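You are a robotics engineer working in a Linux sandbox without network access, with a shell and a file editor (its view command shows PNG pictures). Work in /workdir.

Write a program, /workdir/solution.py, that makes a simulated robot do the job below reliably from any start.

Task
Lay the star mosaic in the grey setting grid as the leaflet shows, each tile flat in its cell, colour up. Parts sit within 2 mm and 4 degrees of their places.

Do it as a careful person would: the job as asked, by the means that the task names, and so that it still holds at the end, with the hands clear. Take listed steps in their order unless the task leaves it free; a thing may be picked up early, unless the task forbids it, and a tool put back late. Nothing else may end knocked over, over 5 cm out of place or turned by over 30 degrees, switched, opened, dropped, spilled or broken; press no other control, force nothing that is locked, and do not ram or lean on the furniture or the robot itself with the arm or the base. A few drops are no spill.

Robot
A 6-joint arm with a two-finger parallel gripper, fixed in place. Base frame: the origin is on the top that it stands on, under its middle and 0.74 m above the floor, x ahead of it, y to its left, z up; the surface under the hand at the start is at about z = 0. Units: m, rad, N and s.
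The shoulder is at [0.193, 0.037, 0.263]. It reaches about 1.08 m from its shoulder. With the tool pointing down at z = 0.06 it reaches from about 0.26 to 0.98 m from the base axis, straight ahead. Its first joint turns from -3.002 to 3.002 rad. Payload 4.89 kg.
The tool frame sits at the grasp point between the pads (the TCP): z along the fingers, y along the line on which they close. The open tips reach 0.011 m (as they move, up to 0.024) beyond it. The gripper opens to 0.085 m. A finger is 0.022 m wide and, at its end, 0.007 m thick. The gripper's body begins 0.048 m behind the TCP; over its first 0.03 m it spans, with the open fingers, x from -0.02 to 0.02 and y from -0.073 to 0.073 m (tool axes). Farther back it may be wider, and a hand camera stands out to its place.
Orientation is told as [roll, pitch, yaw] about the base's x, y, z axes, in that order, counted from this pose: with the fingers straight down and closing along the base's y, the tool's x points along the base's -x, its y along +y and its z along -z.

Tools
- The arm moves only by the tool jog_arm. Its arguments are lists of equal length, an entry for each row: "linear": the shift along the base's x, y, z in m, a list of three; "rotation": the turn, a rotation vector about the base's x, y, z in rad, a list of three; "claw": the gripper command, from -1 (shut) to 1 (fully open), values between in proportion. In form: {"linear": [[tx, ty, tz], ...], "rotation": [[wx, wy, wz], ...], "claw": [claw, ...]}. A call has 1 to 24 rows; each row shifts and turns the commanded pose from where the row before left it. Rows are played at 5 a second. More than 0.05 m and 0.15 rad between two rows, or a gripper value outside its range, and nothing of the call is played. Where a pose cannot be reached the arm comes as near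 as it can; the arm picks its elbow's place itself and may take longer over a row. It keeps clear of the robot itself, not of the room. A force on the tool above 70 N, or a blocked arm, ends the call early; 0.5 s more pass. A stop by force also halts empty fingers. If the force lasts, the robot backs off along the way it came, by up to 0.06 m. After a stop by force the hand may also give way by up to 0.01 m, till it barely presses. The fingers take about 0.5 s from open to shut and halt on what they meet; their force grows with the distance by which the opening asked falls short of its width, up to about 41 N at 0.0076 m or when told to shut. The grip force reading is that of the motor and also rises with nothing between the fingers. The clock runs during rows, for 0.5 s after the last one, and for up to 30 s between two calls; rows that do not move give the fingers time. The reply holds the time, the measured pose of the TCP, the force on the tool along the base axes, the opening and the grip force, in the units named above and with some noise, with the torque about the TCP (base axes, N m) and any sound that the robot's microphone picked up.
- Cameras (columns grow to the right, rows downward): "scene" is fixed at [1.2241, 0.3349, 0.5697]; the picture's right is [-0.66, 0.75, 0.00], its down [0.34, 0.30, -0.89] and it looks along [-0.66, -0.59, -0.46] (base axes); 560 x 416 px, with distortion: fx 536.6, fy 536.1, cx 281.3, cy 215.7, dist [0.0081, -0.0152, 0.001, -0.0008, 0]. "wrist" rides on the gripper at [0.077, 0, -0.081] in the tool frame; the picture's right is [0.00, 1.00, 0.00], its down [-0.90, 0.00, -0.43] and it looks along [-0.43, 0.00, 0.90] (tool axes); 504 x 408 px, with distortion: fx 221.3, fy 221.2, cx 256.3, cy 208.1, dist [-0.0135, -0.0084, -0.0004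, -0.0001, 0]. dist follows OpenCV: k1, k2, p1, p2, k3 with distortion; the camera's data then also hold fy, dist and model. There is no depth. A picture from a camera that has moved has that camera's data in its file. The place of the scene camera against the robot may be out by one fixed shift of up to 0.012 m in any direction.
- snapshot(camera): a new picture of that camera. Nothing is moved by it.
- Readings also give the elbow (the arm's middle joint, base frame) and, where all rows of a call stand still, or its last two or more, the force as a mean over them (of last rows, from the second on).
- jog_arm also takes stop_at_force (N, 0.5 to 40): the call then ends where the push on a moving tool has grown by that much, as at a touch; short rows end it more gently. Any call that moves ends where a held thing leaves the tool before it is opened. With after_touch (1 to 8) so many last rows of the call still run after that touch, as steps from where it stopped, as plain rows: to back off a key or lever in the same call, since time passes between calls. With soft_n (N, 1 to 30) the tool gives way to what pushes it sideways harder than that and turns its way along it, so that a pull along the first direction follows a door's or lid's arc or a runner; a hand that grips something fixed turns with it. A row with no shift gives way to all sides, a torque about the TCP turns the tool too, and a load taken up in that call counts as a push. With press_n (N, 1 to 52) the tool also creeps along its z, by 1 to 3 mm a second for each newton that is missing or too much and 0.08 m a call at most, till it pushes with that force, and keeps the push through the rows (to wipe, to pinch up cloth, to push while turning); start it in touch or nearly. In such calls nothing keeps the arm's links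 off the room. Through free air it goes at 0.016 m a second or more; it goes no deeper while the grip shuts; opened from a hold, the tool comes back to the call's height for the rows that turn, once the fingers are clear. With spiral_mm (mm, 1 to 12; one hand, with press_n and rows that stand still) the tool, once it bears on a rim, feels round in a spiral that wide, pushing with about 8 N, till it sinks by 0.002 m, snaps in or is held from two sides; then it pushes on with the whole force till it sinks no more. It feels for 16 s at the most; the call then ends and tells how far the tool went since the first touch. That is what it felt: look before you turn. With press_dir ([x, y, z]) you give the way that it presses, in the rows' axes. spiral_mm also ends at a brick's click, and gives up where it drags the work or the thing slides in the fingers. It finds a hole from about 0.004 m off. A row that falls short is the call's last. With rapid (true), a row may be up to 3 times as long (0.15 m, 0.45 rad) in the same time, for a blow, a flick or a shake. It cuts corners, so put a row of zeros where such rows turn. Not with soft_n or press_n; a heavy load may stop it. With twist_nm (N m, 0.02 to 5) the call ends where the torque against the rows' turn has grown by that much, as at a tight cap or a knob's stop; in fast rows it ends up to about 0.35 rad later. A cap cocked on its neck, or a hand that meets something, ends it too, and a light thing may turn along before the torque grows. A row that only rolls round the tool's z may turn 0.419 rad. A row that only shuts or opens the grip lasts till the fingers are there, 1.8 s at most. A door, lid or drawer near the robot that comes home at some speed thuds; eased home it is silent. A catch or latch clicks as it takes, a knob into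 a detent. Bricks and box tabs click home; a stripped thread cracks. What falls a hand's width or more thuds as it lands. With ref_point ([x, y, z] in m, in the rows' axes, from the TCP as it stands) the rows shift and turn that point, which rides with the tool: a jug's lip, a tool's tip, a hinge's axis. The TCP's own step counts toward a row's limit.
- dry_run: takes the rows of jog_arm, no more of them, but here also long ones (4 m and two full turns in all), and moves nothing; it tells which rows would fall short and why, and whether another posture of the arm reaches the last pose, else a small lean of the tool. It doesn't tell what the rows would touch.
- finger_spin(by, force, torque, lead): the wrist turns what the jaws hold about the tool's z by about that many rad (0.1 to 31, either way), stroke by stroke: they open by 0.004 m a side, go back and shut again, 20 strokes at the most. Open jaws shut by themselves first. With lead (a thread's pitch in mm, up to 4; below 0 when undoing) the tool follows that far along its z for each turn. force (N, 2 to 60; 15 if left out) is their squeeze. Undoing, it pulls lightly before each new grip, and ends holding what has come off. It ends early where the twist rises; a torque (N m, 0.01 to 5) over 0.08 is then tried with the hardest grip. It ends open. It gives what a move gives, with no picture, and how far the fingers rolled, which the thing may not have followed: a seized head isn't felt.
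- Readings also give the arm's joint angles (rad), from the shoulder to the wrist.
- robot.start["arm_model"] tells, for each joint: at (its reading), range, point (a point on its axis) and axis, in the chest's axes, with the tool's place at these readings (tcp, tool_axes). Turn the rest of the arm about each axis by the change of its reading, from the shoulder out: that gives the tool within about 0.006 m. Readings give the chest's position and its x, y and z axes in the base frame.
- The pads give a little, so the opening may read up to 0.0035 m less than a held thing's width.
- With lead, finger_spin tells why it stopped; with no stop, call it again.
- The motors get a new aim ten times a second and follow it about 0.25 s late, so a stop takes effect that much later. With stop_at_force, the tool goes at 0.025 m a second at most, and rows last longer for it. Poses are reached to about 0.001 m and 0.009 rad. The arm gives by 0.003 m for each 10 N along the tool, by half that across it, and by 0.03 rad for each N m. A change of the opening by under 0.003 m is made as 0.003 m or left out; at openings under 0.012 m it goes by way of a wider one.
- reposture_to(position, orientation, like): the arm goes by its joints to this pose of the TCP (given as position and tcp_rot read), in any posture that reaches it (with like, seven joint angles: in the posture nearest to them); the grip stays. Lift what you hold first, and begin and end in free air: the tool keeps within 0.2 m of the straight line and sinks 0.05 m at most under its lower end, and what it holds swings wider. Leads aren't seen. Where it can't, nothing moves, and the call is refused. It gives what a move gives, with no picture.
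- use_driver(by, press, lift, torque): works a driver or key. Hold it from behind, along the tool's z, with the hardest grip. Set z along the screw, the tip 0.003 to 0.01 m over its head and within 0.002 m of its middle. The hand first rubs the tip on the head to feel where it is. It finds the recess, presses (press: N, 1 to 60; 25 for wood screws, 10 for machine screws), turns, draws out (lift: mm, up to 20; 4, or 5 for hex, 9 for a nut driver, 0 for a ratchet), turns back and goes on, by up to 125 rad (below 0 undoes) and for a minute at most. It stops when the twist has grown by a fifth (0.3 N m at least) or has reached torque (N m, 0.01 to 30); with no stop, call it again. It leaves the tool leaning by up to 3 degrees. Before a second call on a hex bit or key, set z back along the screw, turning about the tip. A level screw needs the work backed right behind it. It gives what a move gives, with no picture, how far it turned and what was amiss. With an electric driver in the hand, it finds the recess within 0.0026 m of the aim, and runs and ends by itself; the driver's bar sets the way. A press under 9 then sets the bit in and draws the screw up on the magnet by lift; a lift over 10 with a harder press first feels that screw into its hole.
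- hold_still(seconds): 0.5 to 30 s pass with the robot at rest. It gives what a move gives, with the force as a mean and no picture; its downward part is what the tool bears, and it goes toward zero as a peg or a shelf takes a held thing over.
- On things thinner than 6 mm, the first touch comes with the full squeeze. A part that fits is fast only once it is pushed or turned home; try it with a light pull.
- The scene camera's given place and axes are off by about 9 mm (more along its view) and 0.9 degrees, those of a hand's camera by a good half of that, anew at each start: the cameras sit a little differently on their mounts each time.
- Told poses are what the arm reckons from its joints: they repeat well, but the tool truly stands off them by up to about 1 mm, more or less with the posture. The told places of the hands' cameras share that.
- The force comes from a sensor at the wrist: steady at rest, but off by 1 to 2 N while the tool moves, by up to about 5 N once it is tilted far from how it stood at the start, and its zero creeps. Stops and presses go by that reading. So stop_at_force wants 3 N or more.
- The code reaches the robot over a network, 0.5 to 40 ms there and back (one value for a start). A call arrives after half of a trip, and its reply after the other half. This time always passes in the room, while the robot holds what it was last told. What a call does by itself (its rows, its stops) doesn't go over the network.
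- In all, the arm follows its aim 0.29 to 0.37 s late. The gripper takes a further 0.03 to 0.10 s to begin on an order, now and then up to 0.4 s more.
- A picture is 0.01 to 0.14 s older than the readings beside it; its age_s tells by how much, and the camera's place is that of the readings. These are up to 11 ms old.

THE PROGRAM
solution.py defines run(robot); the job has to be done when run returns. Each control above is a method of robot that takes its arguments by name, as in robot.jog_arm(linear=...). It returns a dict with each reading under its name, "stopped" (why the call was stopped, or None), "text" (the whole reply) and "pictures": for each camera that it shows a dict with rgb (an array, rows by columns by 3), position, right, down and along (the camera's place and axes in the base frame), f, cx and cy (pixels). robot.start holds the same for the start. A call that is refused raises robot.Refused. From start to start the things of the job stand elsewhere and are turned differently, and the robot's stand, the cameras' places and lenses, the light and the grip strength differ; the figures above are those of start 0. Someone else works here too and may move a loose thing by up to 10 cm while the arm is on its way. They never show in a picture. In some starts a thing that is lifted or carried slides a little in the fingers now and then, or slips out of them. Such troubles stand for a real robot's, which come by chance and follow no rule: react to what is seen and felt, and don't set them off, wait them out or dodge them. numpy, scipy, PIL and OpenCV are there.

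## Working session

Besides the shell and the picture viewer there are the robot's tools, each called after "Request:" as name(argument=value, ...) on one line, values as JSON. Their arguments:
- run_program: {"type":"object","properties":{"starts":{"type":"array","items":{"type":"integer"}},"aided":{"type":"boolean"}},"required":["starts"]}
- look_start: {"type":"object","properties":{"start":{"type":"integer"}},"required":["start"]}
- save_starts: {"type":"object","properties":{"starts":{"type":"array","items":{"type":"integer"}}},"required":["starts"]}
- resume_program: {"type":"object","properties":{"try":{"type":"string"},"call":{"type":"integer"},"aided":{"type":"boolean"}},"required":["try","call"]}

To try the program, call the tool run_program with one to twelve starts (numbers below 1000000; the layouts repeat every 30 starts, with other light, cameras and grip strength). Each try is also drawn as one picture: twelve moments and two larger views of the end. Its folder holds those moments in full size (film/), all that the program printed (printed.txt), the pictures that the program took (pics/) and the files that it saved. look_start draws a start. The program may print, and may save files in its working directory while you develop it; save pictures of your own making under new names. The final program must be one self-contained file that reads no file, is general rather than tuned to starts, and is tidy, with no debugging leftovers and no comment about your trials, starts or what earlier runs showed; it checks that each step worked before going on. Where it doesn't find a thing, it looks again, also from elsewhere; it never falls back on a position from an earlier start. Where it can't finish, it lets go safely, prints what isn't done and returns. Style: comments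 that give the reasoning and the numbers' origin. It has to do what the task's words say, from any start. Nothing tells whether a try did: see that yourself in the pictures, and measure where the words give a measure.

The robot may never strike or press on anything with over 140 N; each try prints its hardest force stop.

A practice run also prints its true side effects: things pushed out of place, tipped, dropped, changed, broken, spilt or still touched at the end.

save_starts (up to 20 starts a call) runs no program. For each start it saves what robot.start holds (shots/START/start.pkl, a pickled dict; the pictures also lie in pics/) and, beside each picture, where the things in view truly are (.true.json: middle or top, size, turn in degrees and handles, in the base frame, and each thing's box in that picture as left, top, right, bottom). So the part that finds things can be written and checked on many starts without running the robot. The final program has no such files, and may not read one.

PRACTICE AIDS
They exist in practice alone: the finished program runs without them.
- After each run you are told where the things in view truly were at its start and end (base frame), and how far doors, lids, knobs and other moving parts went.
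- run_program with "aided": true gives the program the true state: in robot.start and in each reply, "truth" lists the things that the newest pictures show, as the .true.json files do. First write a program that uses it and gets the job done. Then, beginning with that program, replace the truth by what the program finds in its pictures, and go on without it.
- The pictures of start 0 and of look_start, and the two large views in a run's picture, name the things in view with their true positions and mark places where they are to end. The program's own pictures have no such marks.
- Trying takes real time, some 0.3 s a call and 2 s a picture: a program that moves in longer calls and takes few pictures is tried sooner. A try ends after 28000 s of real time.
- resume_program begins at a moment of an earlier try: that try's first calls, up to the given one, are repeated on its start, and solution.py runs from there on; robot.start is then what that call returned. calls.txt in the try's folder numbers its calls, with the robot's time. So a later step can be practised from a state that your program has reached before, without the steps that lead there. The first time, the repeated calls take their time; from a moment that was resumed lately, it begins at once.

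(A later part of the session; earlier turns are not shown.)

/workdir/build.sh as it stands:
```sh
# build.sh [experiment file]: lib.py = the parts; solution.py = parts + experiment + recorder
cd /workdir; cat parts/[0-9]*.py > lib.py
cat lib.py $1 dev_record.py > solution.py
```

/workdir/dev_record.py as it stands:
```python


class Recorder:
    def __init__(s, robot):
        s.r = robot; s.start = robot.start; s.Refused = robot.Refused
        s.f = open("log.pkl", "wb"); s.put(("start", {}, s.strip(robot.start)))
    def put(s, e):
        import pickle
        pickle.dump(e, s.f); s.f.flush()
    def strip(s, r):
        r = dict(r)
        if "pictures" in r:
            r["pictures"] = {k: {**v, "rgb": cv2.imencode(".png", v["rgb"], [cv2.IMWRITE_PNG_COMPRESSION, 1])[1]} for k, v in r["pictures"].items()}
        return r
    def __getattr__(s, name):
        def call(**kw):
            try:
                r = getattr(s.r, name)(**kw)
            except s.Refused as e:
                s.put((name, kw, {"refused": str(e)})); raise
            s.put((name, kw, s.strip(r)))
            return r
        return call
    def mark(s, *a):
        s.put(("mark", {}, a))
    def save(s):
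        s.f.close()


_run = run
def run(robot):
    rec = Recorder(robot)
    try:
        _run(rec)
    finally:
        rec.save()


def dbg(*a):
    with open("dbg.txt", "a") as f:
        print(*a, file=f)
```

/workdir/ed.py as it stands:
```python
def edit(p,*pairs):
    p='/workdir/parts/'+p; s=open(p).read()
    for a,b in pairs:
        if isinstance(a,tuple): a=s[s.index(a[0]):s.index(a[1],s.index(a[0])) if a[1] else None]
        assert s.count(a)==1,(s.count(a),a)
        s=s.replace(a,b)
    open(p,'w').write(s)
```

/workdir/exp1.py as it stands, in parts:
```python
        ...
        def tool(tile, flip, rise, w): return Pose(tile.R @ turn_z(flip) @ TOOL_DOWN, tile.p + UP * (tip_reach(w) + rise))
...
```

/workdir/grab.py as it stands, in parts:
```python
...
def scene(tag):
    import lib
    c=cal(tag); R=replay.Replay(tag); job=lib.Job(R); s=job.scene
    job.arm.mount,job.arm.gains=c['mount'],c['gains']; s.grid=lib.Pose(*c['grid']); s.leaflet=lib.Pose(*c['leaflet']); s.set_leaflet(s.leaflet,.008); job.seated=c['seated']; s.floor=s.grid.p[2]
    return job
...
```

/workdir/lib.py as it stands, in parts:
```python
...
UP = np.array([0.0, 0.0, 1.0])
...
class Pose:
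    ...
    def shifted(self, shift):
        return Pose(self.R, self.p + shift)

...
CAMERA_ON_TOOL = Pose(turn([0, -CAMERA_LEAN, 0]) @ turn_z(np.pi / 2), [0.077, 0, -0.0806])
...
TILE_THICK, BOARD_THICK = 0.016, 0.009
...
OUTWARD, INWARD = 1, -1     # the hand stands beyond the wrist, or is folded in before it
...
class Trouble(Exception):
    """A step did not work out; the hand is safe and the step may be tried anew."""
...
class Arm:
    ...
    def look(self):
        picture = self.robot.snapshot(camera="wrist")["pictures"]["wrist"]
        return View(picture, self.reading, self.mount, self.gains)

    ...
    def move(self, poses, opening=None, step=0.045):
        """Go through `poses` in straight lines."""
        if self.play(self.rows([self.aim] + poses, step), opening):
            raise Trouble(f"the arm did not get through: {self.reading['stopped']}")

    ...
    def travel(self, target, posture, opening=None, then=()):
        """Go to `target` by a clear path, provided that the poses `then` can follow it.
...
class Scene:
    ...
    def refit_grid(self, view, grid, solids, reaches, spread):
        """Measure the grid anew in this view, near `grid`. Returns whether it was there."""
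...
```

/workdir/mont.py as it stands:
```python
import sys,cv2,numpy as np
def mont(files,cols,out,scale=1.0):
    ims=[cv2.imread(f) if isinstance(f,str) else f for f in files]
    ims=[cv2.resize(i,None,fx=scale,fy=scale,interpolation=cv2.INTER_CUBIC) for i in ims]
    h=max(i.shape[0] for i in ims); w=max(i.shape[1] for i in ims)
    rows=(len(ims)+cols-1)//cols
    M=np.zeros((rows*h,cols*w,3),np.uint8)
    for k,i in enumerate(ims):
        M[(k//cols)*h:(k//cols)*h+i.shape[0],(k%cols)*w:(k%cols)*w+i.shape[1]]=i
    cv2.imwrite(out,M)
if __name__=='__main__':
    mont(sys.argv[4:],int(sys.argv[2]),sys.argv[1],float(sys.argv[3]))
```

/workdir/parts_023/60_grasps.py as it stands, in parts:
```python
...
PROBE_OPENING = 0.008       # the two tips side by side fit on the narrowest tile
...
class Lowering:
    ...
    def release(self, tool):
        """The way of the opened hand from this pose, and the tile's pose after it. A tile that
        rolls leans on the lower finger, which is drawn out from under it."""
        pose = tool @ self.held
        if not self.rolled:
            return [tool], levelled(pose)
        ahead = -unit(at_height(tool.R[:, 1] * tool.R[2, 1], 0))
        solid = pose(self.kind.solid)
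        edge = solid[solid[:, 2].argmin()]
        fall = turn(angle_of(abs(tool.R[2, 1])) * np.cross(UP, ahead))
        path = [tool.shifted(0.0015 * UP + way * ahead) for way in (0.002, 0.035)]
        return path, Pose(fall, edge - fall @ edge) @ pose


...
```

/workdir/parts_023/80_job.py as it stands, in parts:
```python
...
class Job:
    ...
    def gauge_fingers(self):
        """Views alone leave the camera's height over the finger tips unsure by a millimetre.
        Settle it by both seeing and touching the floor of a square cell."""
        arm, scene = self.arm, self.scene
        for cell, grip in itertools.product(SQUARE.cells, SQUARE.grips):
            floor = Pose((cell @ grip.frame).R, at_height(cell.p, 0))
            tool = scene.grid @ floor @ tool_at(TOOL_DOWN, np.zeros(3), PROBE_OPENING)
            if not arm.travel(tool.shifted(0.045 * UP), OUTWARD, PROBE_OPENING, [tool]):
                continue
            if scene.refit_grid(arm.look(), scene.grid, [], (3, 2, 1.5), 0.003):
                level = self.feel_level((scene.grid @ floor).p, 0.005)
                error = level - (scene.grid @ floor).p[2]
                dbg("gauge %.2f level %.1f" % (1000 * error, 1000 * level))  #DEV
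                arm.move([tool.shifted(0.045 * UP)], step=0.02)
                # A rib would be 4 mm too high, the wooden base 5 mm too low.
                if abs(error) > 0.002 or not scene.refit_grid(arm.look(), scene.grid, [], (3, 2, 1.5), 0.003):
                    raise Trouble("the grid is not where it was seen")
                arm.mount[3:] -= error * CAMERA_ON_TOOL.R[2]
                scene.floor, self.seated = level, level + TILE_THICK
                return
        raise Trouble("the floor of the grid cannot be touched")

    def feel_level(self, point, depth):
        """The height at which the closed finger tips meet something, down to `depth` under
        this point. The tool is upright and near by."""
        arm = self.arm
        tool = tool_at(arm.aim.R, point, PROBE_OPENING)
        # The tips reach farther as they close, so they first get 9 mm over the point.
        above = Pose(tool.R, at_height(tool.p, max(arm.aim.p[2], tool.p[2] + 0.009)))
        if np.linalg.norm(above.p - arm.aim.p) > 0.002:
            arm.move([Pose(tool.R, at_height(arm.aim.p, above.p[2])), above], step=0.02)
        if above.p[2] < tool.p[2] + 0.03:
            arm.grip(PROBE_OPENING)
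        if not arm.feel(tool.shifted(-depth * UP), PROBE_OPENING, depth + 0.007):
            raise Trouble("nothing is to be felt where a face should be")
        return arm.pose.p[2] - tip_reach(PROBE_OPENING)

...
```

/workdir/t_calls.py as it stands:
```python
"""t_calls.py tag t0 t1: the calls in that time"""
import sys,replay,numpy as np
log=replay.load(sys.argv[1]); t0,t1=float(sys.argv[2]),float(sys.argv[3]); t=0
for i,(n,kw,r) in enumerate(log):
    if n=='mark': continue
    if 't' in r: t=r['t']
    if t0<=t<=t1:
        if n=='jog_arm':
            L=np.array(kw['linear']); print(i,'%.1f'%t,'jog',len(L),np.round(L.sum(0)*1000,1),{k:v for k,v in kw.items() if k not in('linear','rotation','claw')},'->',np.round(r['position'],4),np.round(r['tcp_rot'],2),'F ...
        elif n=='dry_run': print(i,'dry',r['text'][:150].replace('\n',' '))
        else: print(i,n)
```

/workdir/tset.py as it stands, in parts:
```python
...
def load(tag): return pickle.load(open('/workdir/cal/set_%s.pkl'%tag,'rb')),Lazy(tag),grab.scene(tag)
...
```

```bash
cd /workdir; for s in 151 154; do echo "== $s"; awk '/^green bar/{f=1} f' runs/023_start$s/dbg.txt | cut -c1-130 | grep -v "note body\|follow" | tail -75; done
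```

```text
== 151
   try 0.94 0.44 2 tilt 11 low 13.6
   body 0.53 n2 tilt 90 low 26 | settled 0.83 n1 0.35
  drag [63. 77.  0.] tilt 0 touch -2.4 level 42.1 [-1.1  0.5  5.3]
  dragged True [3. 5. 1.] [1.5 0.9 2.9]
green bar at [ 0.506 -0.037  0.035] t=1316 f9 1.00
   score 0.50
   body 0.65 n1 tilt 81 low 4 | settled 0.00 n0 0.52
   score 0.70
   body 0.61 n2 tilt 90 low 25 | settled 0.84 n1 0.53
  drag [63. 77.  0.] tilt 0 touch -0.6 level 41.9 [-0.1  1.   3.2]
  dragged True [1. 2. 1.] [0.3 2.3 3.1]
green bar at [ 0.505 -0.041  0.034] t=1335 f10 1.00
   score 0.50
   body 0.67 n1 tilt 85 low 29 | settled 0.00 n0 0.65
   try 0.95 0.45 2 tilt 10 low 12.5
   body 0.57 n2 tilt 90 low 24 | settled 0.89 n1 0.31
  drag [15. 89.  0.] tilt 0 touch 0.2 level 41.9 [-0.3  0.4  2.8]
  dragged True [-0.  1.  1.] [0.3 1.  2.7]
green bar at [ 0.503 -0.042  0.033] t=1353 f11 1.00
   score 0.50
   body 0.66 n1 tilt 80 low 4 | settled 0.00 n0 0.53
   try 0.95 0.48 2 tilt 0 low 26.1
   body 0.62 n2 tilt 90 low 23 | settled 0.75 n1 0.38
  drag [73. 68.  0.] tilt 0 touch 1.0 level 42.1 [-0.7  0.9  5.9]
  dragged True [3. 3. 1.] [1.3 2.1 3.7]
green bar at [ 0.507 -0.042  0.032] t=1372 f12 1.00
   body 0.67 n1 tilt 78 low 15 | settled 0.00 n0 0.55
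   score 0.75
   body 0.62 n2 tilt 79 low 19 | settled 0.82 n1 0.57
  drag [-52.  97.   0.] tilt 0 touch 0.1 level 42.1 [-0.1  0.8  3.1]
  dragged True [-2.  5.  1.] [0.4 2.  3.8]
green bar at [ 0.501 -0.039  0.034] t=1392 f13 1.00
   score 0.51
   body 0.65 n1 tilt 82 low 20 | settled 0.00 n0 0.55
   try 0.90 0.56 2 tilt 0 low 8.7
   body 0.55 n2 tilt 90 low 27 | settled 0.83 n1 0.33
  drag [73. 68.  0.] tilt 0 touch -3.0 level 42.0 [-0.3  0.5  3.6]
  dragged True [3. 2. 2.] [1.8 1.  3.6]
green bar at [ 0.506 -0.038  0.036] t=1411 f14 1.00
   body 0.68 n1 tilt 90 low 0 | settled 0.00 n0 0.23
   try 0.85 0.41 2 tilt 8 low -6.5
   body 0.63 n2 tilt 90 low 24 | settled 0.83 n1 0.48
  drag [ 32. 105.   0.] tilt 0 touch -1.1 level 41.9 [0.5 0.6 3.9]
  dragged True [0. 3. 1.] [0.7 2.1 3.5]
green bar at [ 0.222 -0.262  0.023] t=1448 f0 0.76
   try 0.98 0.76 1 tilt 0 low 7.3
   body 0.93 n1 tilt 0 low 9 | settled 0.76 n1 0.89
  felt 1.6 top 24.9 fit 0.71
  grip up -1 cost 0.00 0.018 22.5 [-0.1 -0.2 -0.3] tilt 0
TROUBLE TEST DROP at [ 0.495 -0.069  0.088]
green bar at [ 0.495 -0.069  0.044] t=1476 f0 1.00
   try 1.00 0.86 1 tilt 7 low 35.0
  felt 0.8 top 56.0 fit 0.81
  grip up -1 cost 0.00 0.018 20.4 [-0.7  0.2  0.5] tilt 0
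  held 0.79 [ 0.02 -0.   -0.06] 1.4 loose 0.81 [-0.1 -0.  -0. ] [ 0.   0.3 -0. ]
  cell 0 [-0.57  0.08  0.57]
  stop True [ 0.25 -0.52 17.9 ] -1.6
TROUBLE TEST DROP at [ 0.502 -0.051  0.088]
green bar at [ 0.502 -0.051  0.044] t=1507 f0 1.00
   try 1.00 0.74 1 tilt 5 low 38.6
   body 0.77 n1 tilt 0 low 40 | settled 0.75 n1 0.75
   try 1.00 0.72 3 tilt 0 low 41.2
   body 0.66 n3 tilt 0 low 40 | settled 0.72 n3 0.67
  felt 0.8 top 58.0 fit 0.78
  grip up -1 cost 0.00 0.018 20.8 [-0.3 -0.1 -0.1] tilt 0
  held 0.74 [-0.96 -0.1  -0.03] -7.8 loose 0.76 [-0.1 -0.  -0. ] [ 0.   0.2 -0. ]
  cell 0 [0.14 0.04 0.07]
  stop True [-0.46  0.09 18.06] 1.0
  held 0.71 [-0.01  0.1  -0.05] 2.4 loose 0.76 [-0.   0.   0.3] [ 0.   0.1 -0. ]
  cell 0 [-0.05  0.16 -0.04]
  stop True [-0.54  0.13 17.65] 3.7
  held 0.76 [ 0.19 -0.07 -0.07] 2.0 loose 0.81 [-0.1  0.   0.3] [-0.   0.2 -0. ]
  cell 0 [ 0.02 -0.4  -0.01]
  stop True [-0.02 -0.45 17.99] -3.0
  park [0.511 0.06  0.017] True -1.0 tilt 0 face 0 
== 154
  drag [ 21. -77.   0.] tilt 0 touch -1.9 level 41.8 [-0.6  0.6  2.3]
  dragged True [ 1. -3.  1.] [-0.5 -1.9  2.1]
green bar at [ 0.478 -0.355  0.035] t=1506 f7 1.00
   score 0.47
   body 0.56 n1 tilt 80 low -0 | settled 0.88 n1 0.49
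   try 0.90 0.60 2 tilt 0 low 7.5
   body 0.55 n2 tilt 90 low 24 | settled 0.80 n1 0.38
  drag [-11. -79.   0.] tilt 0 touch -0.1 level 41.8 [-0.3  0.6  2.1]
  dragged True [-0. -4.  1.] [-0.1 -1.9  1.9]
green bar at [ 0.477 -0.354  0.033] t=1525 f8 1.00
   score 0.47
   body 0.58 n1 tilt 82 low 14 | settled 0.00 n0 0.49
   try 0.82 0.55 2 tilt 0 low 5.7
   body 0.56 n2 tilt 90 low 25 | settled 0.83 n1 0.32
  drag [ -0. -70.   0.] tilt 0 touch -1.0 level 41.8 [-0.5  0.2  2.3]
  dragged True [-1. -7.  2.] [-0.1 -1.8  2. ]
green bar at [ 0.476 -0.358  0.034] t=1546 f9 1.00
   score 0.47
   body 0.58 n1 tilt 81 low 19 | settled 0.00 n0 0.47
   try 0.91 0.64 2 tilt 6 low 12.3
   body 0.58 n2 tilt 90 low 24 | settled 0.85 n1 0.41
  push [  3.2 -15.3   0. ] -0.5 deg level 1.8
  SEAT 1.8 RAISED
TROUBLE the green bar does not lie flat in its cell
green bar at [ 0.478 -0.349  0.033] t=1578 f10 1.00
   body 0.59 n1 tilt 78 low -14 | settled 0.00 n0 0.44
   score 0.75
   body 0.55 n2 tilt 90 low 28 | settled 0.72 n1 0.47
   try 0.86 0.60 2 tilt 10 low 7.5
   body 0.58 n2 tilt 90 low 22 | settled 0.72 n2 0.54
  drag [-64. -64.   0.] tilt 17 touch 2.6 level 41.2 [-0.1  0.1  2.2]
  dragged True [-6. -6.  2.] [-1.6 -1.1  2.1]
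green bar at [ 0.456 -0.356  0.03 ] t=1611 f11 1.00
   score 0.44
   body 0.62 n1 tilt 90 low 32 | settled 0.00 n0 0.41
   score 0.59
   body 0.60 n2 tilt 90 low 24 | settled 0.90 n1 0.55
  drag [ 10. -79.   0.] tilt 0 touch 0.2 level 41.9 [-0.3  0.4  2.8]
  dragged True [ 1. -8.  2.] [-0.7 -2.3  2.4]
green bar at [ 0.477 -0.359  0.033] t=1632 f12 1.00
   score 0.49
   body 0.61 n1 tilt 84 low 17 | settled 0.75 n1 0.51
   try 0.89 0.65 2 tilt 0 low 14.0
   body 0.55 n2 tilt 90 low 24 | settled 0.64 n1 0.37
   try 0.84 0.82 2 tilt 8 low 21.4
TROUBLE a finger met something beside the green bar
green bar at [ 0.474 -0.335  0.02 ] t=1661 f0 0.62
   body 0.64 n1 tilt 78 low 4 | settled 0.00 n0 0.53
   try 0.81 0.54 2 tilt 23 low -2.9
   body 0.57 n2 tilt 90 low 23 | settled 0.63 n1 0.34
   try 0.87 0.66 2 tilt 9 low 12.2
   body 0.58 n2 tilt 84 low 19 | settled 0.77 n2 0.54
  push [ -4.7 -17.4   0. ] -0.3 deg level 1.8
  SEAT 2.9 RAISED
TROUBLE the green bar does not lie flat in its cell
green bar at [ 0.477 -0.349  0.033] t=1708 f14 1.00
   body 0.61 n1 tilt 180 low 26 | settled 0.00 n0 0.27
   body 0.50 n2 tilt 180 low 20 | settled 0.00 n0 0.43
  drag [ 27. -65.   0.] tilt 0 touch 4.2 level 39.8 [-0.5  0.2  2.6]
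  dragged True [ 2. -5.  1.] [ 1.1 -1.5  2.7]
green bar at [ 0.49  -0.348  0.02 ] t=1727 f15 1.00
   body 0.54 n1 tilt 162 low 5 | settled 0.00 n0 0.10
   body 0.52 n2 tilt 180 low 22 | settled 0.00 n0 0.52
  drag [-61. -79.   0.] tilt 0 touch 2.4 level 39.9 [-0.4  0.5  2.3]
  dragged True [-2. -3.  1.] [-1.5 -1.3  1.4]
green bar at [ 0.467 -0.348  0.022] t=1747 f16 1.00
   body 0.66 n1 tilt 180 low 22 | settled 0.00 n0 0.66
   body 0.57 n2 tilt 180 low 24 | settled 0.00 n0 0.45
  drag [ 23. -87.   0.] tilt 0 touch -0.2 level 39.8 [-0.4  0.6  2.3]
  dragged True [ 1. -3.  2.] [ 0.2 -2.2  1.9]
green bar at [ 0.471 -0.347  0.024] t=1768 f17 1.00
   body 0.57 n1 tilt 165 low 4 | settled 0.00 n0 0.05
   body 0.54 n2 tilt 180 low 25 | settled 0.00 n0 0.54
  drag [ 34. -83.   0.] tilt 0 touch -1.2 level 39.6 [-0.6  0.7  2.5]
  dragged True [ 1. -3.  2.] [ 1.1 -1.1  1.7]
```

```bash
cd /workdir; export OMP_NUM_THREADS=1; timeout 100 python t_calls.py 023_start150 55 100 | cut -c1-170 | head -50; cat runs/023_start156/printed.txt | tail -5; cat t_pics.py; cat t_end.py
```

```text
40 59.6 jog 24 [-86.7  -5.    0.2] {} -> [ 0.4511 -0.2862  0.0932] [-0.    0.   -0.69] F [0.3, -0.2, 0.0] w 0.0088 None
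41 61.9 jog 8 [-24.3   2.5   0.1] {} -> [ 0.4267 -0.2841  0.0935] [0.   0.   0.02] F [0.5, 0.1, -0.3] w 0.0088 None
42 snapshot
43 dry every row is in reach
44 66.0 jog 16 [0.  0.1 0. ] {} -> [ 0.4267 -0.284   0.0931] [ 0.   -0.    1.59] F [0.6, 0.0, 0.0] w 0.0088 None
45 snapshot
46 dry every row is in reach
47 71.7 jog 24 [0. 0. 0.] {} -> [ 0.4264 -0.2839  0.0932] [ 0.    0.   -1.04] F [0.1, -0.1, 0.2] w 0.0088 None
48 76.4 jog 20 [0. 0. 0.] {} -> [ 0.4269 -0.2837  0.0935] [-0.    0.   -3.12] F [0.3, 0.1, 0.1] w 0.0088 None
49 snapshot
50 dry every row is in reach
51 80.5 jog 16 [0. 0. 0.] {} -> [ 0.4268 -0.2836  0.0933] [-0.    0.   -1.55] F [0.3, 0.5, 0.0] w 0.0088 None
52 snapshot
53 dry every row is in reach
54 86.1 jog 24 [  3.8 -88.7  -0.4] {} -> [ 0.4309 -0.3726  0.093 ] [0.   0.   0.96] F [0.0, 0.6, 0.3] w 0.0088 None
55 88.2 jog 7 [ -1.3 -22.3   0. ] {} -> [ 0.4288 -0.3943  0.0926] [ 0.   -0.    1.59] F [0.3, 0.2, 0.0] w 0.0088 None
56 snapshot
57 dry every row is in reach
58 93.9 jog 24 [0. 0. 0.] {} -> [ 0.4289 -0.3948  0.0928] [ 0.    0.01 -1.04] F [0.1, 0.1, 0.2] w 0.0088 None
59 98.6 jog 20 [ 0.  -0.1  0. ] {} -> [ 0.4288 -0.3946  0.0929] [-0.   -0.   -3.12] F [0.2, -0.1, -0.4] w 0.0088 None
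60 snapshot
61 dry every row is in reach
The mosaic is laid.
"""t_pics.py out cols scale tag:call ... """
import sys,replay,cv2
from mont import mont
ims=[];logs={}
for a in sys.argv[4:]:
    tag,i=a.split(':')
    if tag not in logs: logs[tag]=replay.load(tag)
    r=replay.unstrip(logs[tag][int(i)][2]); im=list(r['pictures'].values())[0]['rgb'][...,::-1].copy()
    cv2.putText(im,a,(5,15),0,.5,(0,255,255),1); ims.append(im)
mont(ims,int(sys.argv[2]),sys.argv[1],float(sys.argv[3]))
"""t_end.py out cols scale run s1 s2..: the last scene frame of each film"""
import sys,cv2,glob
from mont import mont
ims=[]
for s in sys.argv[5:]:
    im=cv2.imread(sorted(glob.glob('runs/%s_start%s/film/*'%(sys.argv[4],s)))[-1])[100:,:].copy(); cv2.putText(im,s,(5,25),0,.8,(0,255,255),2); ims.append(im)
mont(ims,int(sys.argv[2]),sys.argv[1],float(sys.argv[3]))
```

```bash
cd /workdir; export OMP_NUM_THREADS=1; timeout 100 python t_calls.py 023_start150 28 60 | cut -c1-150 | grep -v dry; timeout 100 python t_pics.py v/a.png 3 1.0 023_start150:42 023_start150:45 023_start150:49
```

```text
24 29.4 jog 9 [-32.3  42.4 -12.2] {} -> [ 0.438  -0.3058  0.1568] [0.07 0.29 2.72] F [0.2, -0.6, 0.7] w 0.0852 None
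25 snapshot
27 35.5 jog 18 [100.5  24.1 -63.4] {} -> [ 0.5377 -0.2812  0.0928] [-0.    0.   -1.55] F [-0.4, 0.2, -0.1] w 0.0088 None
28 snapshot
30 39.5 jog 16 [0. 0. 0.] {} -> [ 0.5377 -0.2811  0.093 ] [0.   0.   0.02] F [-0.2, 0.1, -0.2] w 0.0088 None
31 snapshot
33 43.6 jog 16 [0.1 0.  0. ] {} -> [ 0.5378 -0.2811  0.0926] [ 0.  -0.   1.6] F [0.0, 0.3, 0.1] w 0.0088 None
34 snapshot
36 49.2 jog 24 [0. 0. 0.] {} -> [ 0.5378 -0.2809  0.0929] [ 0.    0.   -1.03] F [0.1, 0.0, -0.1] w 0.0088 None
37 53.9 jog 20 [0.  0.  0.1] {} -> [ 0.5378 -0.2809  0.0933] [-0.    0.   -3.12] F [0.1, -0.2, 0.0] w 0.0088 None
38 snapshot
40 59.6 jog 24 [-86.7  -5.    0.2] {} -> [ 0.4511 -0.2862  0.0932] [-0.    0.   -0.69] F [0.3, -0.2, 0.0] w 0.0088 None
```

View /workdir/v/a.png

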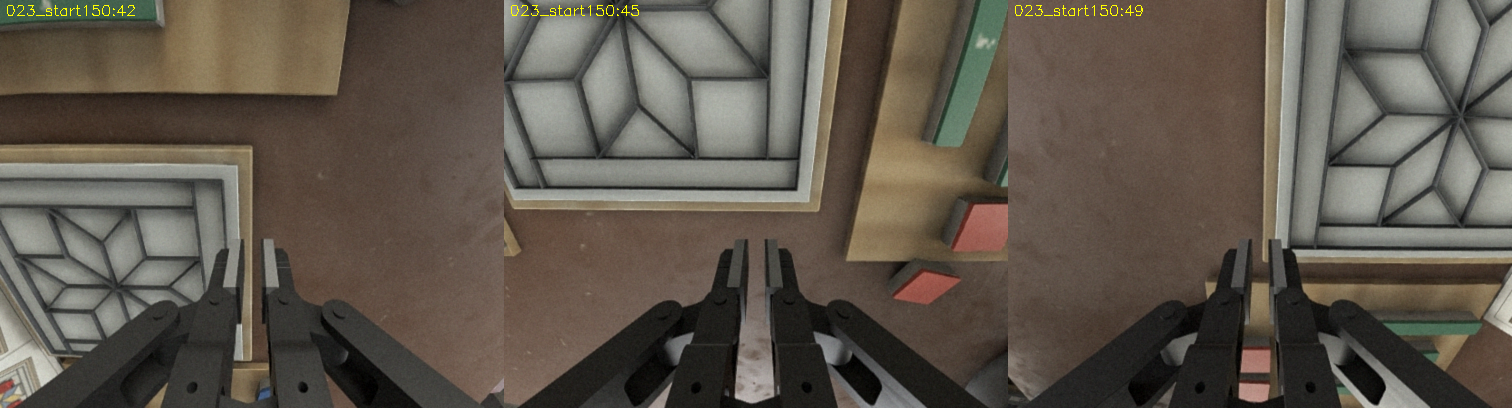

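```bash
cd /workdir; export OMP_NUM_THREADS=1; for s in 151 154; do echo "== $s"; awk '/^green bar/{f=1} f' runs/023_start$s/dbg.txt | cut -c1-130 | grep -v "note body\|follow\|score\|try \|body \|held\|cell" | head -42; done; cat t_snaps.py; timeout 100 python t_snaps.py 023_start151 1316 3;  timeout 100 python t_snaps.py 023_start154 1506 3
```

```text
== 151
green bar at [ 0.181 -0.325  0.025] t=1081 f0 0.79
  felt 0.9 top 25.1 fit 0.78
  grip up 1 cost 0.00 0.018 20.9 [ 0.1 -0.1 -0.2] tilt 0
TROUBLE TEST DROP at [ 0.504 -0.051  0.084]
green bar at [ 0.504 -0.051  0.044] t=1118 f0 1.00
  felt 0.6 top 56.1 fit 0.81
  grip up 1 cost 0.00 0.018 19.9 [0.1 0.4 0.5] tilt 0
TROUBLE TEST DROP at [ 0.503 -0.052  0.074]
green bar at [ 0.503 -0.051  0.044] t=1141 f0 1.00
  drag [-23.  97.   0.] tilt 0 touch 2.0 level 46.2 [-0.1 -0.1  2.6]
  dragged True [-1.  4.  1.] [ 0.  -0.2 -0.1]
green bar at [ 0.502 -0.038  0.037] t=1158 f1 1.00
  drag [15. 89.  0.] tilt 0 touch 1.5 level 41.8 [-0.5  0.2  2.5]
  dragged True [1. 8. 2.] [0.5 0.6 2. ]
green bar at [ 0.504 -0.037  0.029] t=1177 f2 1.00
  drag [ 3. 90.  0.] tilt 0 touch -1.6 level 41.9 [-0.6  0.2  2.6]
  dragged True [0. 3. 2.] [-0.5  1.7  3. ]
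green bar at [ 0.505 -0.038  0.034] t=1196 f3 1.00
  drag [-35.  94.   0.] tilt 0 touch -2.6 level 41.9 [-0.8 -0.1  5.3]
  dragged True [-1.  4.  2.] [-0.7  0.6  2.5]
green bar at [ 0.501 -0.038  0.035] t=1216 f4 1.00
  drag [-52.  97.   0.] tilt 0 touch -2.8 level 42.0 [-0.9 -0.1  2.7]
  dragged True [-5. 10.  1.] [-1.3  0.   2.6]
green bar at [ 0.5   -0.031  0.036] t=1237 f5 1.00
  drag [66. 62.  0.] tilt 0 touch -2.8 level 41.9 [-0.9  0.   2.4]
  dragged True [4. 2. 1.] [1.2 0.6 2.3]
green bar at [ 0.509 -0.038  0.036] t=1259 f6 1.00
  drag [-82.  88.   0.] tilt 0 touch -2.5 level 41.9 [-0.6  0.4  3. ]
  dragged True [-2.  3.  1.] [-0.6  1.   2.6]
green bar at [ 0.499 -0.038  0.035] t=1278 f7 1.00
  drag [63. 77.  0.] tilt 0 touch -2.1 level 42.0 [-0.7  0.3  3.1]
  dragged True [3. 4. 1.] [0.8 1.  2.8]
green bar at [ 0.507 -0.037  0.035] t=1298 f8 1.00
  drag [63. 77.  0.] tilt 0 touch -2.4 level 42.1 [-1.1  0.5  5.3]
  dragged True [3. 5. 1.] [1.5 0.9 2.9]
green bar at [ 0.506 -0.037  0.035] t=1316 f9 1.00
  drag [63. 77.  0.] tilt 0 touch -0.6 level 41.9 [-0.1  1.   3.2]
  dragged True [1. 2. 1.] [0.3 2.3 3.1]
green bar at [ 0.505 -0.041  0.034] t=1335 f10 1.00
  drag [15. 89.  0.] tilt 0 touch 0.2 level 41.9 [-0.3  0.4  2.8]
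  dragged True [-0.  1.  1.] [0.3 1.  2.7]
green bar at [ 0.503 -0.042  0.033] t=1353 f11 1.00
== 154
green bar at [ 0.069 -0.376  0.02 ] t=1095 f0 0.84
  grip  1 cost 1.75 0.0178 18.6 [-0.1  0.3 -0.6] tilt 9
TROUBLE TEST DROP at [ 0.115 -0.397  0.089]
green bar at [ 0.113 -0.397  0.02 ] t=1125 f0 1.00
  grip  1 cost 1.39 0.0178 21.3 [-0.3 -0.1  0.2] tilt 15
TROUBLE TEST DROP at [ 0.288 -0.443  0.094]
green bar at [ 0.296 -0.44   0.02 ] t=1152 f0 1.00
  felt -0.0 top 24.8 fit 0.94
  grip up 1 cost 0.00 0.0178 19.8 [-0.1 -0.7 -0. ] tilt 0
  stop True [ 0.14 -0.04  9.02] 0.7
  SEAT -0.2 
green bar at [ 0.19  -0.376  0.02 ] t=1183 f0 0.83
  felt 0.4 top 24.8 fit 0.93
  grip up 1 cost 0.00 0.0178 21.8 [ 0.3 -0.1 -0.3] tilt 0
  stop True [-0.08  0.33  9.92] -3.8
  SEAT -0.1 
green bar at [ 0.135 -0.402  0.02 ] t=1211 f0 0.80
  felt 0.1 top 25.0 fit 0.94
  grip up 1 cost 0.00 0.0178 21.7 [-0.2  0.   0.2] tilt 0
  stop True [-0.17 -0.43  9.36] 5.4
  SEAT -0.1 
green bar at [ 0.291 -0.479  0.01 ] t=1248 f0 0.55
  grip  1 cost 2.41 0.0161 21.3 [-0.1 -0.1 -0.2] tilt 0
  park [ 0.432 -0.086  0.018] True -0.8 tilt 50 face 40 R
green bar at [ 0.428 -0.075  0.015] t=1295 f0 1.00
  felt 0.2 top 16.0 fit 0.91
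  grip up 1 cost 0.00 0.0178 22.2 [-0.1  0.2  0.3] tilt 0
TROUBLE TEST DROP at [ 0.477 -0.343  0.075]
green bar at [ 0.477 -0.343  0.044] t=1318 f0 1.00
  drag [-40. -69.   0.] tilt 0 touch -0.9 level 43.8 [ 0.4 -1.2  1.7]
  dragged False [-41. -68.  -0.] [ 0.2  0.1 -1. ]
green bar at [ 0.424 -0.423  0.036] t=1347 f1 1.00
  drag [-64. -64.   0.] tilt 0 touch -5.0 level 41.7 [-0.2  0.5  2.3]
  dragged True [-4. -3.  2.] [-1.1 -1.4  2.2]
green bar at [ 0.464 -0.358  0.038] t=1382 f2 1.00
  push [  2.2 -11.9   0. ] 0.5 deg level 1.9
  SEAT 1.8 RAISED
green bar at [ 0.478 -0.349  0.03 ] t=1415 f3 1.00
  drag [-11. -79.   0.] tilt 0 touch 0.4 level 41.8 [0.2 0.4 2.2]
  dragged True [-1. -5.  1.] [-0.5 -1.6  2.7]
green bar at [ 0.477 -0.354  0.033] t=1445 f4 1.00
  drag [ 34. -83.   0.] tilt 0 touch -0.4 level 41.7 [-0.1  0.5  2.3]
"""t_snaps.py tag t0 n: numbers of the next n snapshots"""
import sys,replay
def snaps(tag,t0,n):
    t=0;out=[]
    for i,(name,kw,r) in enumerate(replay.load(tag)):
        if name!='mark' and 't' in r: t=r['t']
        if name=='snapshot' and t>=t0 and len(out)<n: out.append(i)
    return out
if __name__=='__main__':
    a=sys.argv[1:]
    print(' '.join('%s:%d'%(a[k],i) for k in range(0,len(a),3) for i in snaps(a[k],float(a[k+1]),int(a[k+2]))))
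023_start151:848 023_start151:851 023_start151:861
023_start154:935 023_start154:938 023_start154:948
```

```bash
cd /workdir; export OMP_NUM_THREADS=1; cat t_slips.py
```

```text
import glob,re
n=0
for d in sorted(glob.glob('runs/01[6-9]_*')+glob.glob('runs/02*')):
    try: L=open(d+'/dbg.txt').read().split('\n')
    except: continue
    head=None
    for k,l in enumerate(L):
        if re.match(r'\w+ \w+ at',l): head=l
        if 'left the tool' in l or 'slipped out' in l:
            nxt=[];
            for m in L[k+1:k+60]:
                if re.match(r'\w+ \w+ at',m): nxt.append('| '+re.sub(r'\s+',' ',m[m.index('['):m.index(']')+1]))
                elif 'SEAT' in m and 'RAISED' not in m: nxt.append('SEAT'); break
                elif re.match(r'\s+(grip|drag |park|push|GONE)',m): nxt.append(m.split()[0]+('*' if 'grip' in m and ' up' not in m else ''))
            n+=1
            print(d[5:],head.split(' at')[0],re.search(r't=\d+',head).group(),'L' if 'left' in l else 'S',' '.join(nxt)[:200])
print(n)
```

```bash
cd /workdir; export OMP_NUM_THREADS=1; python t_slips.py | grep -v "^_*start1[3-6]\|^_*1_\|^_*2_" | cut -c1-150 | tail -50
```

```text
019_start116 red square t=958 L | [ 0.274 -0.433 0.02 ] grip SEAT
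019_start61 red square t=578 S | [ 0.611 -0.34 0.02 ] grip SEAT
019_start61 green bar t=856 L | [ 0.127 -0.421 0.02 ] grip* park | [ 0.005 -0.44 0.014] GONE | [ 0.301 -0.327 0.019] GONE | [ 0.375 -0.014 0.015] GONE
019_start69 white triangle t=461 L | [0.102 0.365 0.02 ] grip* park | [-0.064 0.352 0.018] grip SEAT
019_start69 green bar t=792 L | [ 0.625 -0.025 0.02 ] grip SEAT
019_start72 yellow diamond t=299 L | [0.381 0.182 0.044] | [0.34 0.231 0.018] | [0.252 0.426 0.025] grip SEAT
019_start92 red square t=638 L | [ 0.39 -0.014 0.044] grip* park | [ 0.373 -0.186 0.018] grip SEAT
019_start92 red square t=729 L | [0.377 0.005 0.044] grip* park | [ 0.499 -0.085 0.027] grip SEAT
019_start92 green bar t=1069 L | [ 0.735 -0.171 0.02 ] grip* park | [ 0.373 -0.211 0.016] grip park | [ 0.373 -0.212 0.016] grip | [ 0.373 -0.212 0.02
019_start92 green bar t=1239 L | [ 0.373 -0.212 0.02 ] grip park | [ 0.373 -0.212 0.016] grip park | [ 0.373 -0.212 0.016] grip SEAT
020_start133 blue diamond t=198 L | [ 0.594 -0.395 0.044] grip SEAT
020_start133 yellow diamond t=278 L | [ 0.7 -0.464 0.02 ] grip | [ 0.75 -0.479 0.02 ] grip SEAT
020_start133 yellow diamond t=301 L | [ 0.75 -0.479 0.02 ] grip SEAT
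020_start133 yellow diamond t=381 L | [ 0.838 -0.416 0.02 ] grip* park | [ 0.766 -0.385 0.024] grip SEAT
020_start133 green bar t=1466 L | [ 0.02 -0.574 0.02 ] grip* park | [ 0.015 -0.56 0.016] grip* park | [ 0.016 -0.56 0.015] grip* park
020_start149 white triangle t=379 L | [0.474 0.109 0.02 ] grip SEAT
020_start149 red square t=539 L | [ 0.038 -0.451 0.02 ] grip* park | [ 0.024 -0.448 0.016] grip* park | [ 0.024 -0.448 0.016] grip* park | [ 0.025 -0.
020_start61 red square t=605 L | [ 0.416 -0.093 0.044] grip* park | [0.612 0.06 0.016] grip SEAT
020_start72 blue diamond t=56 L | [0.219 0.495 0.02 ] grip SEAT
020_start72 red square t=720 L | [ 0.486 -0.091 0.02 ] grip SEAT
020_start74 blue diamond t=143 L | [ 0.849 -0.319 0.02 ] grip* park | [ 0.785 -0.276 0.031] grip SEAT
020_start74 blue diamond t=278 L | [ 0.584 -0.432 0.02 ] grip SEAT
021_start107 green bar t=1189 L | [0.477 0.177 0.02 ] grip* park park park | [ 0.352 -0.223 0.021] grip SEAT
021_start133 blue diamond t=146 L | [ 0.603 -0.181 0.02 ] grip SEAT
021_start149 blue diamond t=216 L | [ 0.679 -0.009 0.02 ] grip SEAT
021_start149 yellow diamond t=606 L | [0.401 0.121 0.02 ] grip SEAT
022_start130 white triangle t=943 L grip* grip* park grip* park grip* park grip* park grip* park | [ 0.309 -0.275 0.026] grip* park grip* grip* park
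022_start130 red square t=1310 L grip* park grip* park grip* park grip* park grip* park grip* park grip* park | [ 0.941 -0.228 0.015] grip* park grip*
022_start130 yellow diamond t=1689 L grip* park grip* park
022_start133 green bar t=482 L grip* park grip* grip* park grip* park grip* park grip* park | [ 0.69 -0.24 0.017] grip* park grip* park
022_start133 green bar t=482 L grip* park grip* park grip* park grip* park | [ 0.69 -0.24 0.017] grip* park grip* park grip* park grip* park
022_start133 red square t=1223 L grip* park grip* grip* park grip* grip* park grip* park | [ 0.695 -0.485 0.016] grip* park grip* park grip* park grip
022_start133 red square t=1223 L grip* park grip* grip* park grip* park | [ 0.695 -0.485 0.016] grip* park grip* park grip* park grip* park grip* park
022_start133 red square t=1223 L grip* park grip* park | [ 0.695 -0.485 0.016] grip* park grip* park grip* park grip* park grip* park grip* park grip*
022_start149 green bar t=429 L | [0.573 0.291 0.016] grip* park grip* park grip* park grip* park grip* park grip* park
022_start149 white triangle t=811 L grip* park grip* | [ 0.061 -0.328 0.027] grip* park grip* park grip* park grip* park grip* park GONE | [ 0.616 -0.
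022_start149 yellow diamond t=1490 L 
023_start151 blue diamond t=92 S | [ 0.497 -0.1 0.044] SEAT
023_start151 red square t=784 L | [ 0.48 -0.29 0.02] grip | [ 0.568 -0.086 0.048] push | [ 0.568 -0.085 0.041] push SEAT
023_start153 white triangle t=677 L | [ 0.486 -0.629 0.02 ] grip | [ 0.441 -0.612 0.02 ] grip SEAT
023_start153 green bar t=1137 L | [ 0.225 -0.25 0.02 ] grip SEAT
023_start154 white triangle t=344 L | [ 0.635 -0.148 0.02 ] grip | [ 0.517 -0.281 0.044] | [ 0.625 -0.253 0.025] grip* park | [ 0.584 -0.078 0.017] gr
023_start161 blue diamond t=223 L | [ 0.503 -0.158 0.02 ] grip* park | [ 0.52 -0.152 0.015] grip SEAT
023_start161 green bar t=1236 L | [ 0.299 -0.425 0.02 ] grip SEAT
023_start164 blue diamond t=48 L grip* park grip* park | [ 0.24 -0.427 0.017] grip* park grip* park | [ 0.846 -0.343 0.027] grip* park grip* park grip
023_start164 yellow diamond t=659 L grip* park grip* park
023_start165 blue diamond t=78 L grip* park | [ 0.177 -0.354 0.022] grip* park grip* park | [ 0.892 -0.211 0.025] grip* park grip* park grip* park gri
023_start165 red square t=522 L grip* park grip* park | [ 0.822 -0.48 0.025] grip* park grip* park grip* grip* park grip* park
023_start165 yellow diamond t=605 L grip* park grip* park
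60
```

```bash
cd /workdir; export OMP_NUM_THREADS=1; awk '/^green bar/{f=1} f' runs/023_start155/dbg.txt | head -24 | cut -c1-130; timeout 100 python t_calls.py 023_start155 240 268 | cut -c1-190 | grep -v dry;  timeout 100 python t_pics.py v/a.png 3 1.0 $(python t_snaps.py 023_start155 255 3)
```

```text
green bar at [ 0.191 -0.426  0.02 ] t=217 f0 0.83
   try 1.00 0.89 1 tilt 0 low 8.8
STATE green bar tilt 0 [ 0.19  -0.425  0.025] t=222
  grip  1 cost 3.01 0.018 20.2 [-0.3 -0.1  0.1] tilt 0
  park [ 0.648 -0.081  0.007] True -0.5 tilt 54 face 126 R
   try 0.87 0.88 1 tilt 0 low -0.4
   follow 0.89 2 tilt 0
STATE green bar tilt 0 [ 0.646 -0.083  0.016] t=267
  grip  1 cost 3.11 0.018 18.3 [ 0.  -0.4  0.2] tilt 0
  park [ 0.672 -0.029  0.007] True -0.4 tilt 54 face 126 R
   try 0.86 0.82 1 tilt 0 low -0.4
   follow 0.85 2 tilt 0
STATE green bar tilt 0 [ 0.669 -0.031  0.016] t=302
white triangle at [ 0.739 -0.202  0.025] t=302 f0 0.83
   try 0.99 0.98 1 tilt 12 low 1.9
   follow 0.95 2 tilt 12
STATE white triangle tilt 12 [ 0.74  -0.2    0.018] t=310
  grip  1 cost 5.19 0.0281 21.1 [0.2 0.4 0.2] tilt 30
  park [ 0.645 -0.172  0.029] True -1.5 tilt 52 face 90 
   try 0.87 0.67 1 tilt 24 low 2.7
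   body 0.86 n1 tilt 90 low -6 | settled 0.00 n0 0.59
   follow 0.00 0 tilt 70
   score 0.76
   body 0.74 n2 tilt 90 low -0 | settled 0.88 n1 0.21
138 240.0 jog 15 [140.4 234.2 -41.7] {} -> [ 0.6701 -0.062   0.0818] [ 0.94 -0.    2.24] F [0.2, -0.3, -1.9] w 0.018 None
139 244.4 jog 16 [  0.   -0.1 -62. ] {'stop_at_force': 4} -> [ 0.6701 -0.0626  0.0275] [ 0.94 -0.    2.24] F [0.0, 0.6, -0.2] w 0.018 stopped in row 14: the force on the tool changed by as m
140 245.4 jog 2 [0. 0. 0.] {} -> [ 0.6701 -0.0627  0.0279] [ 0.94 -0.    2.24] F [-0.4, -0.2, 1.3] w 0.0223 None
141 250.0 jog 20 [27.4 21.8  1.3] {'stop_at_force': 8} -> [ 0.6977 -0.0408  0.0293] [ 0.94 -0.    2.24] F [-0.4, 0.3, -0.3] w 0.0223 None
143 252.5 jog 9 [67.  52.3 61.8] {} -> [0.7646 0.0115 0.0904] [ 0.94 -0.    2.24] F [0.2, 0.0, -1.1] w 0.0223 None
145 258.0 jog 24 [-27.  -57.6   3.4] {} -> [ 0.7374 -0.0461  0.0941] [0.09 0.48 0.62] F [0.2, -0.4, -0.5] w 0.0275 None
146 263.0 jog 22 [-79.2 -26.1   3.5] {} -> [ 0.6587 -0.0723  0.098 ] [ 0.    0.   -0.91] F [0.7, -0.4, 0.2] w 0.0275 None
147 snapshot
149 267.1 jog 16 [ 8.7  5.7 31. ] {} -> [ 0.6673 -0.0666  0.1281] [-0.    0.    0.66] F [0.5, -0.6, -0.6] w 0.0853 None
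150 snapshot
```

View /workdir/v/a.png

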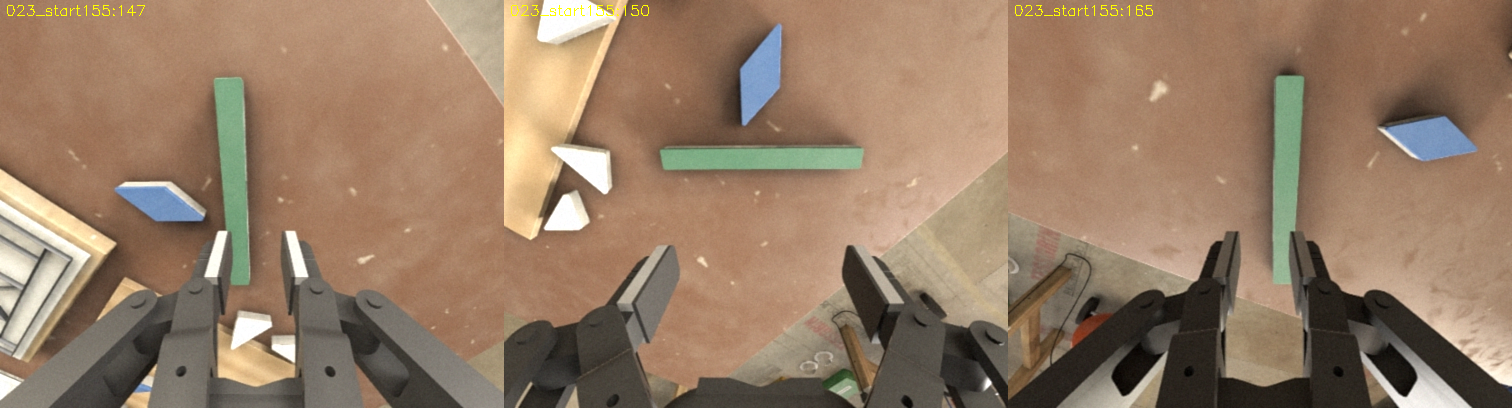

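```bash
cd /workdir; cat > /tmp/e.py <<'EOF'
from ed import edit
edit('80_job.py',
(('''            if not arm.travel(tool.shifted(0.045 * UP), OUTWARD, PROBE_OPENING, [tool]):
''','''    def feel_level('''),
'''            if arm.travel(tool.shifted(0.045 * UP), OUTWARD, PROBE_OPENING, [tool]):
                break
        else:
            raise Trouble("the floor of the grid cannot be reached")
        if not scene.refit_grid(arm.look(), scene.grid, [], (3, 2, 1.5), 0.003):
            raise Trouble("the grid is not where it was seen")
        level = self.feel_level((scene.grid @ floor).p, 0.005)
        error = level - (scene.grid @ floor).p[2]
        dbg("gauge %.2f level %.1f" % (1000 * error, 1000 * level))  #DEV
        arm.move([tool.shifted(0.045 * UP)], step=0.02)
        # A rib would be 4 mm too high, the wooden base 5 mm too low.
        if abs(error) > 0.002 or not scene.refit_grid(arm.look(), scene.grid, [], (3, 2, 1.5), 0.003):
            raise Trouble("the grid is not where it was seen")
        arm.mount[3:] -= error * CAMERA_ON_TOOL.R[2]
        scene.floor, self.seated = level, level + TILE_THICK

'''))
edit('60_grasps.py',
('''        path = [tool.shifted(0.0015 * UP + way * ahead) for way in (0.002, 0.035)]
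''','''        # Each millimetre that the finger rises under the tile turns it back by 6 degrees.
        path = [tool.shifted(0.005 * ahead), tool.shifted(0.035 * ahead + 0.002 * UP)]
'''))
EOF
cat ed.py; python /tmp/e.py; sed -n 40,66p parts/80_job.py
```

```text
def edit(p,*pairs):
    p='/workdir/parts/'+p; s=open(p).read()
    for a,b in pairs:
        if isinstance(a,tuple): a=s[s.index(a[0]):s.index(a[1],s.index(a[0])) if a[1] else None]
        assert s.count(a)==1,(s.count(a),a)
        s=s.replace(a,b)
    open(p,'w').write(s)
        scene.measure_leaflet(views + scene.surveys)
        dbg("mount", np.round(arm.mount, 4), np.round(scene.grid.p, 4), np.round(turn_of(scene.grid.R), 4))  #DEV
        dbg([[round(float(t.trust), 2) for t in scene.tiles if t.kind is k] for k in KINDS])  #DEV

    def gauge_fingers(self):
        """Views alone leave the camera's height over the finger tips unsure by a millimetre.
        Settle it by both seeing and touching the floor of a square cell."""
        arm, scene = self.arm, self.scene
        for cell, grip in itertools.product(SQUARE.cells, SQUARE.grips):
            floor = Pose((cell @ grip.frame).R, at_height(cell.p, 0))
            tool = scene.grid @ floor @ tool_at(TOOL_DOWN, np.zeros(3), PROBE_OPENING)
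            if arm.travel(tool.shifted(0.045 * UP), OUTWARD, PROBE_OPENING, [tool]):
                break
        else:
            raise Trouble("the floor of the grid cannot be reached")
        if not scene.refit_grid(arm.look(), scene.grid, [], (3, 2, 1.5), 0.003):
            raise Trouble("the grid is not where it was seen")
        level = self.feel_level((scene.grid @ floor).p, 0.005)
        error = level - (scene.grid @ floor).p[2]
        dbg("gauge %.2f level %.1f" % (1000 * error, 1000 * level))  #DEV
        arm.move([tool.shifted(0.045 * UP)], step=0.02)
        # A rib would be 4 mm too high, the wooden base 5 mm too low.
        if abs(error) > 0.002 or not scene.refit_grid(arm.look(), scene.grid, [], (3, 2, 1.5), 0.003):
            raise Trouble("the grid is not where it was seen")
        arm.mount[3:] -= error * CAMERA_ON_TOOL.R[2]
        scene.floor, self.seated = level, level + TILE_THICK
```

```bash
cd /workdir; export OMP_NUM_THREADS=1; cat > /tmp/g.py <<'EOF'
import glob,re,sys
for d in sorted(glob.glob('runs/02[013]_*')):
    L=open(d+'/calls.txt').read().split('\n')
    import replay
    log=replay.load(d[5:]); n=0; w=None
    for name,kw,r in log:
        if name=='jog_arm':
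            w=r['gripper_width']
            if kw.get('stop_at_force'): break
        if name=='snapshot' and w and w<0.012: n+=1
    print(d[14:],n,end=' | ',flush=True)
EOF
timeout 550 python /tmp/g.py
```

```text
107 1 | 111 1 | 123 1 | 124 1 | 125 1 | 128 1 | 131 1 | 133 1 | 149 1 | 61 1 | 72 1 | 74 1 | 107 1 | 127 1 | 130 1 | 133 1 | 135 1 | 136 1 | 138 0 | 139 1 | 140 1 | 143 1 | 147 1 | 149 1 | 150 17 | 151 1 | 153 1 | 154 1 | 155 1 | 156 17 | 158 1 | 160 1 | 161 1 | 163 1 | 164 1 | 165 1 | 
```

```bash
cd /workdir; sh build.sh; cp -r parts parts_024; python -c "import ast;ast.parse(open('solution.py').read())"
```

```text
(no output)
```

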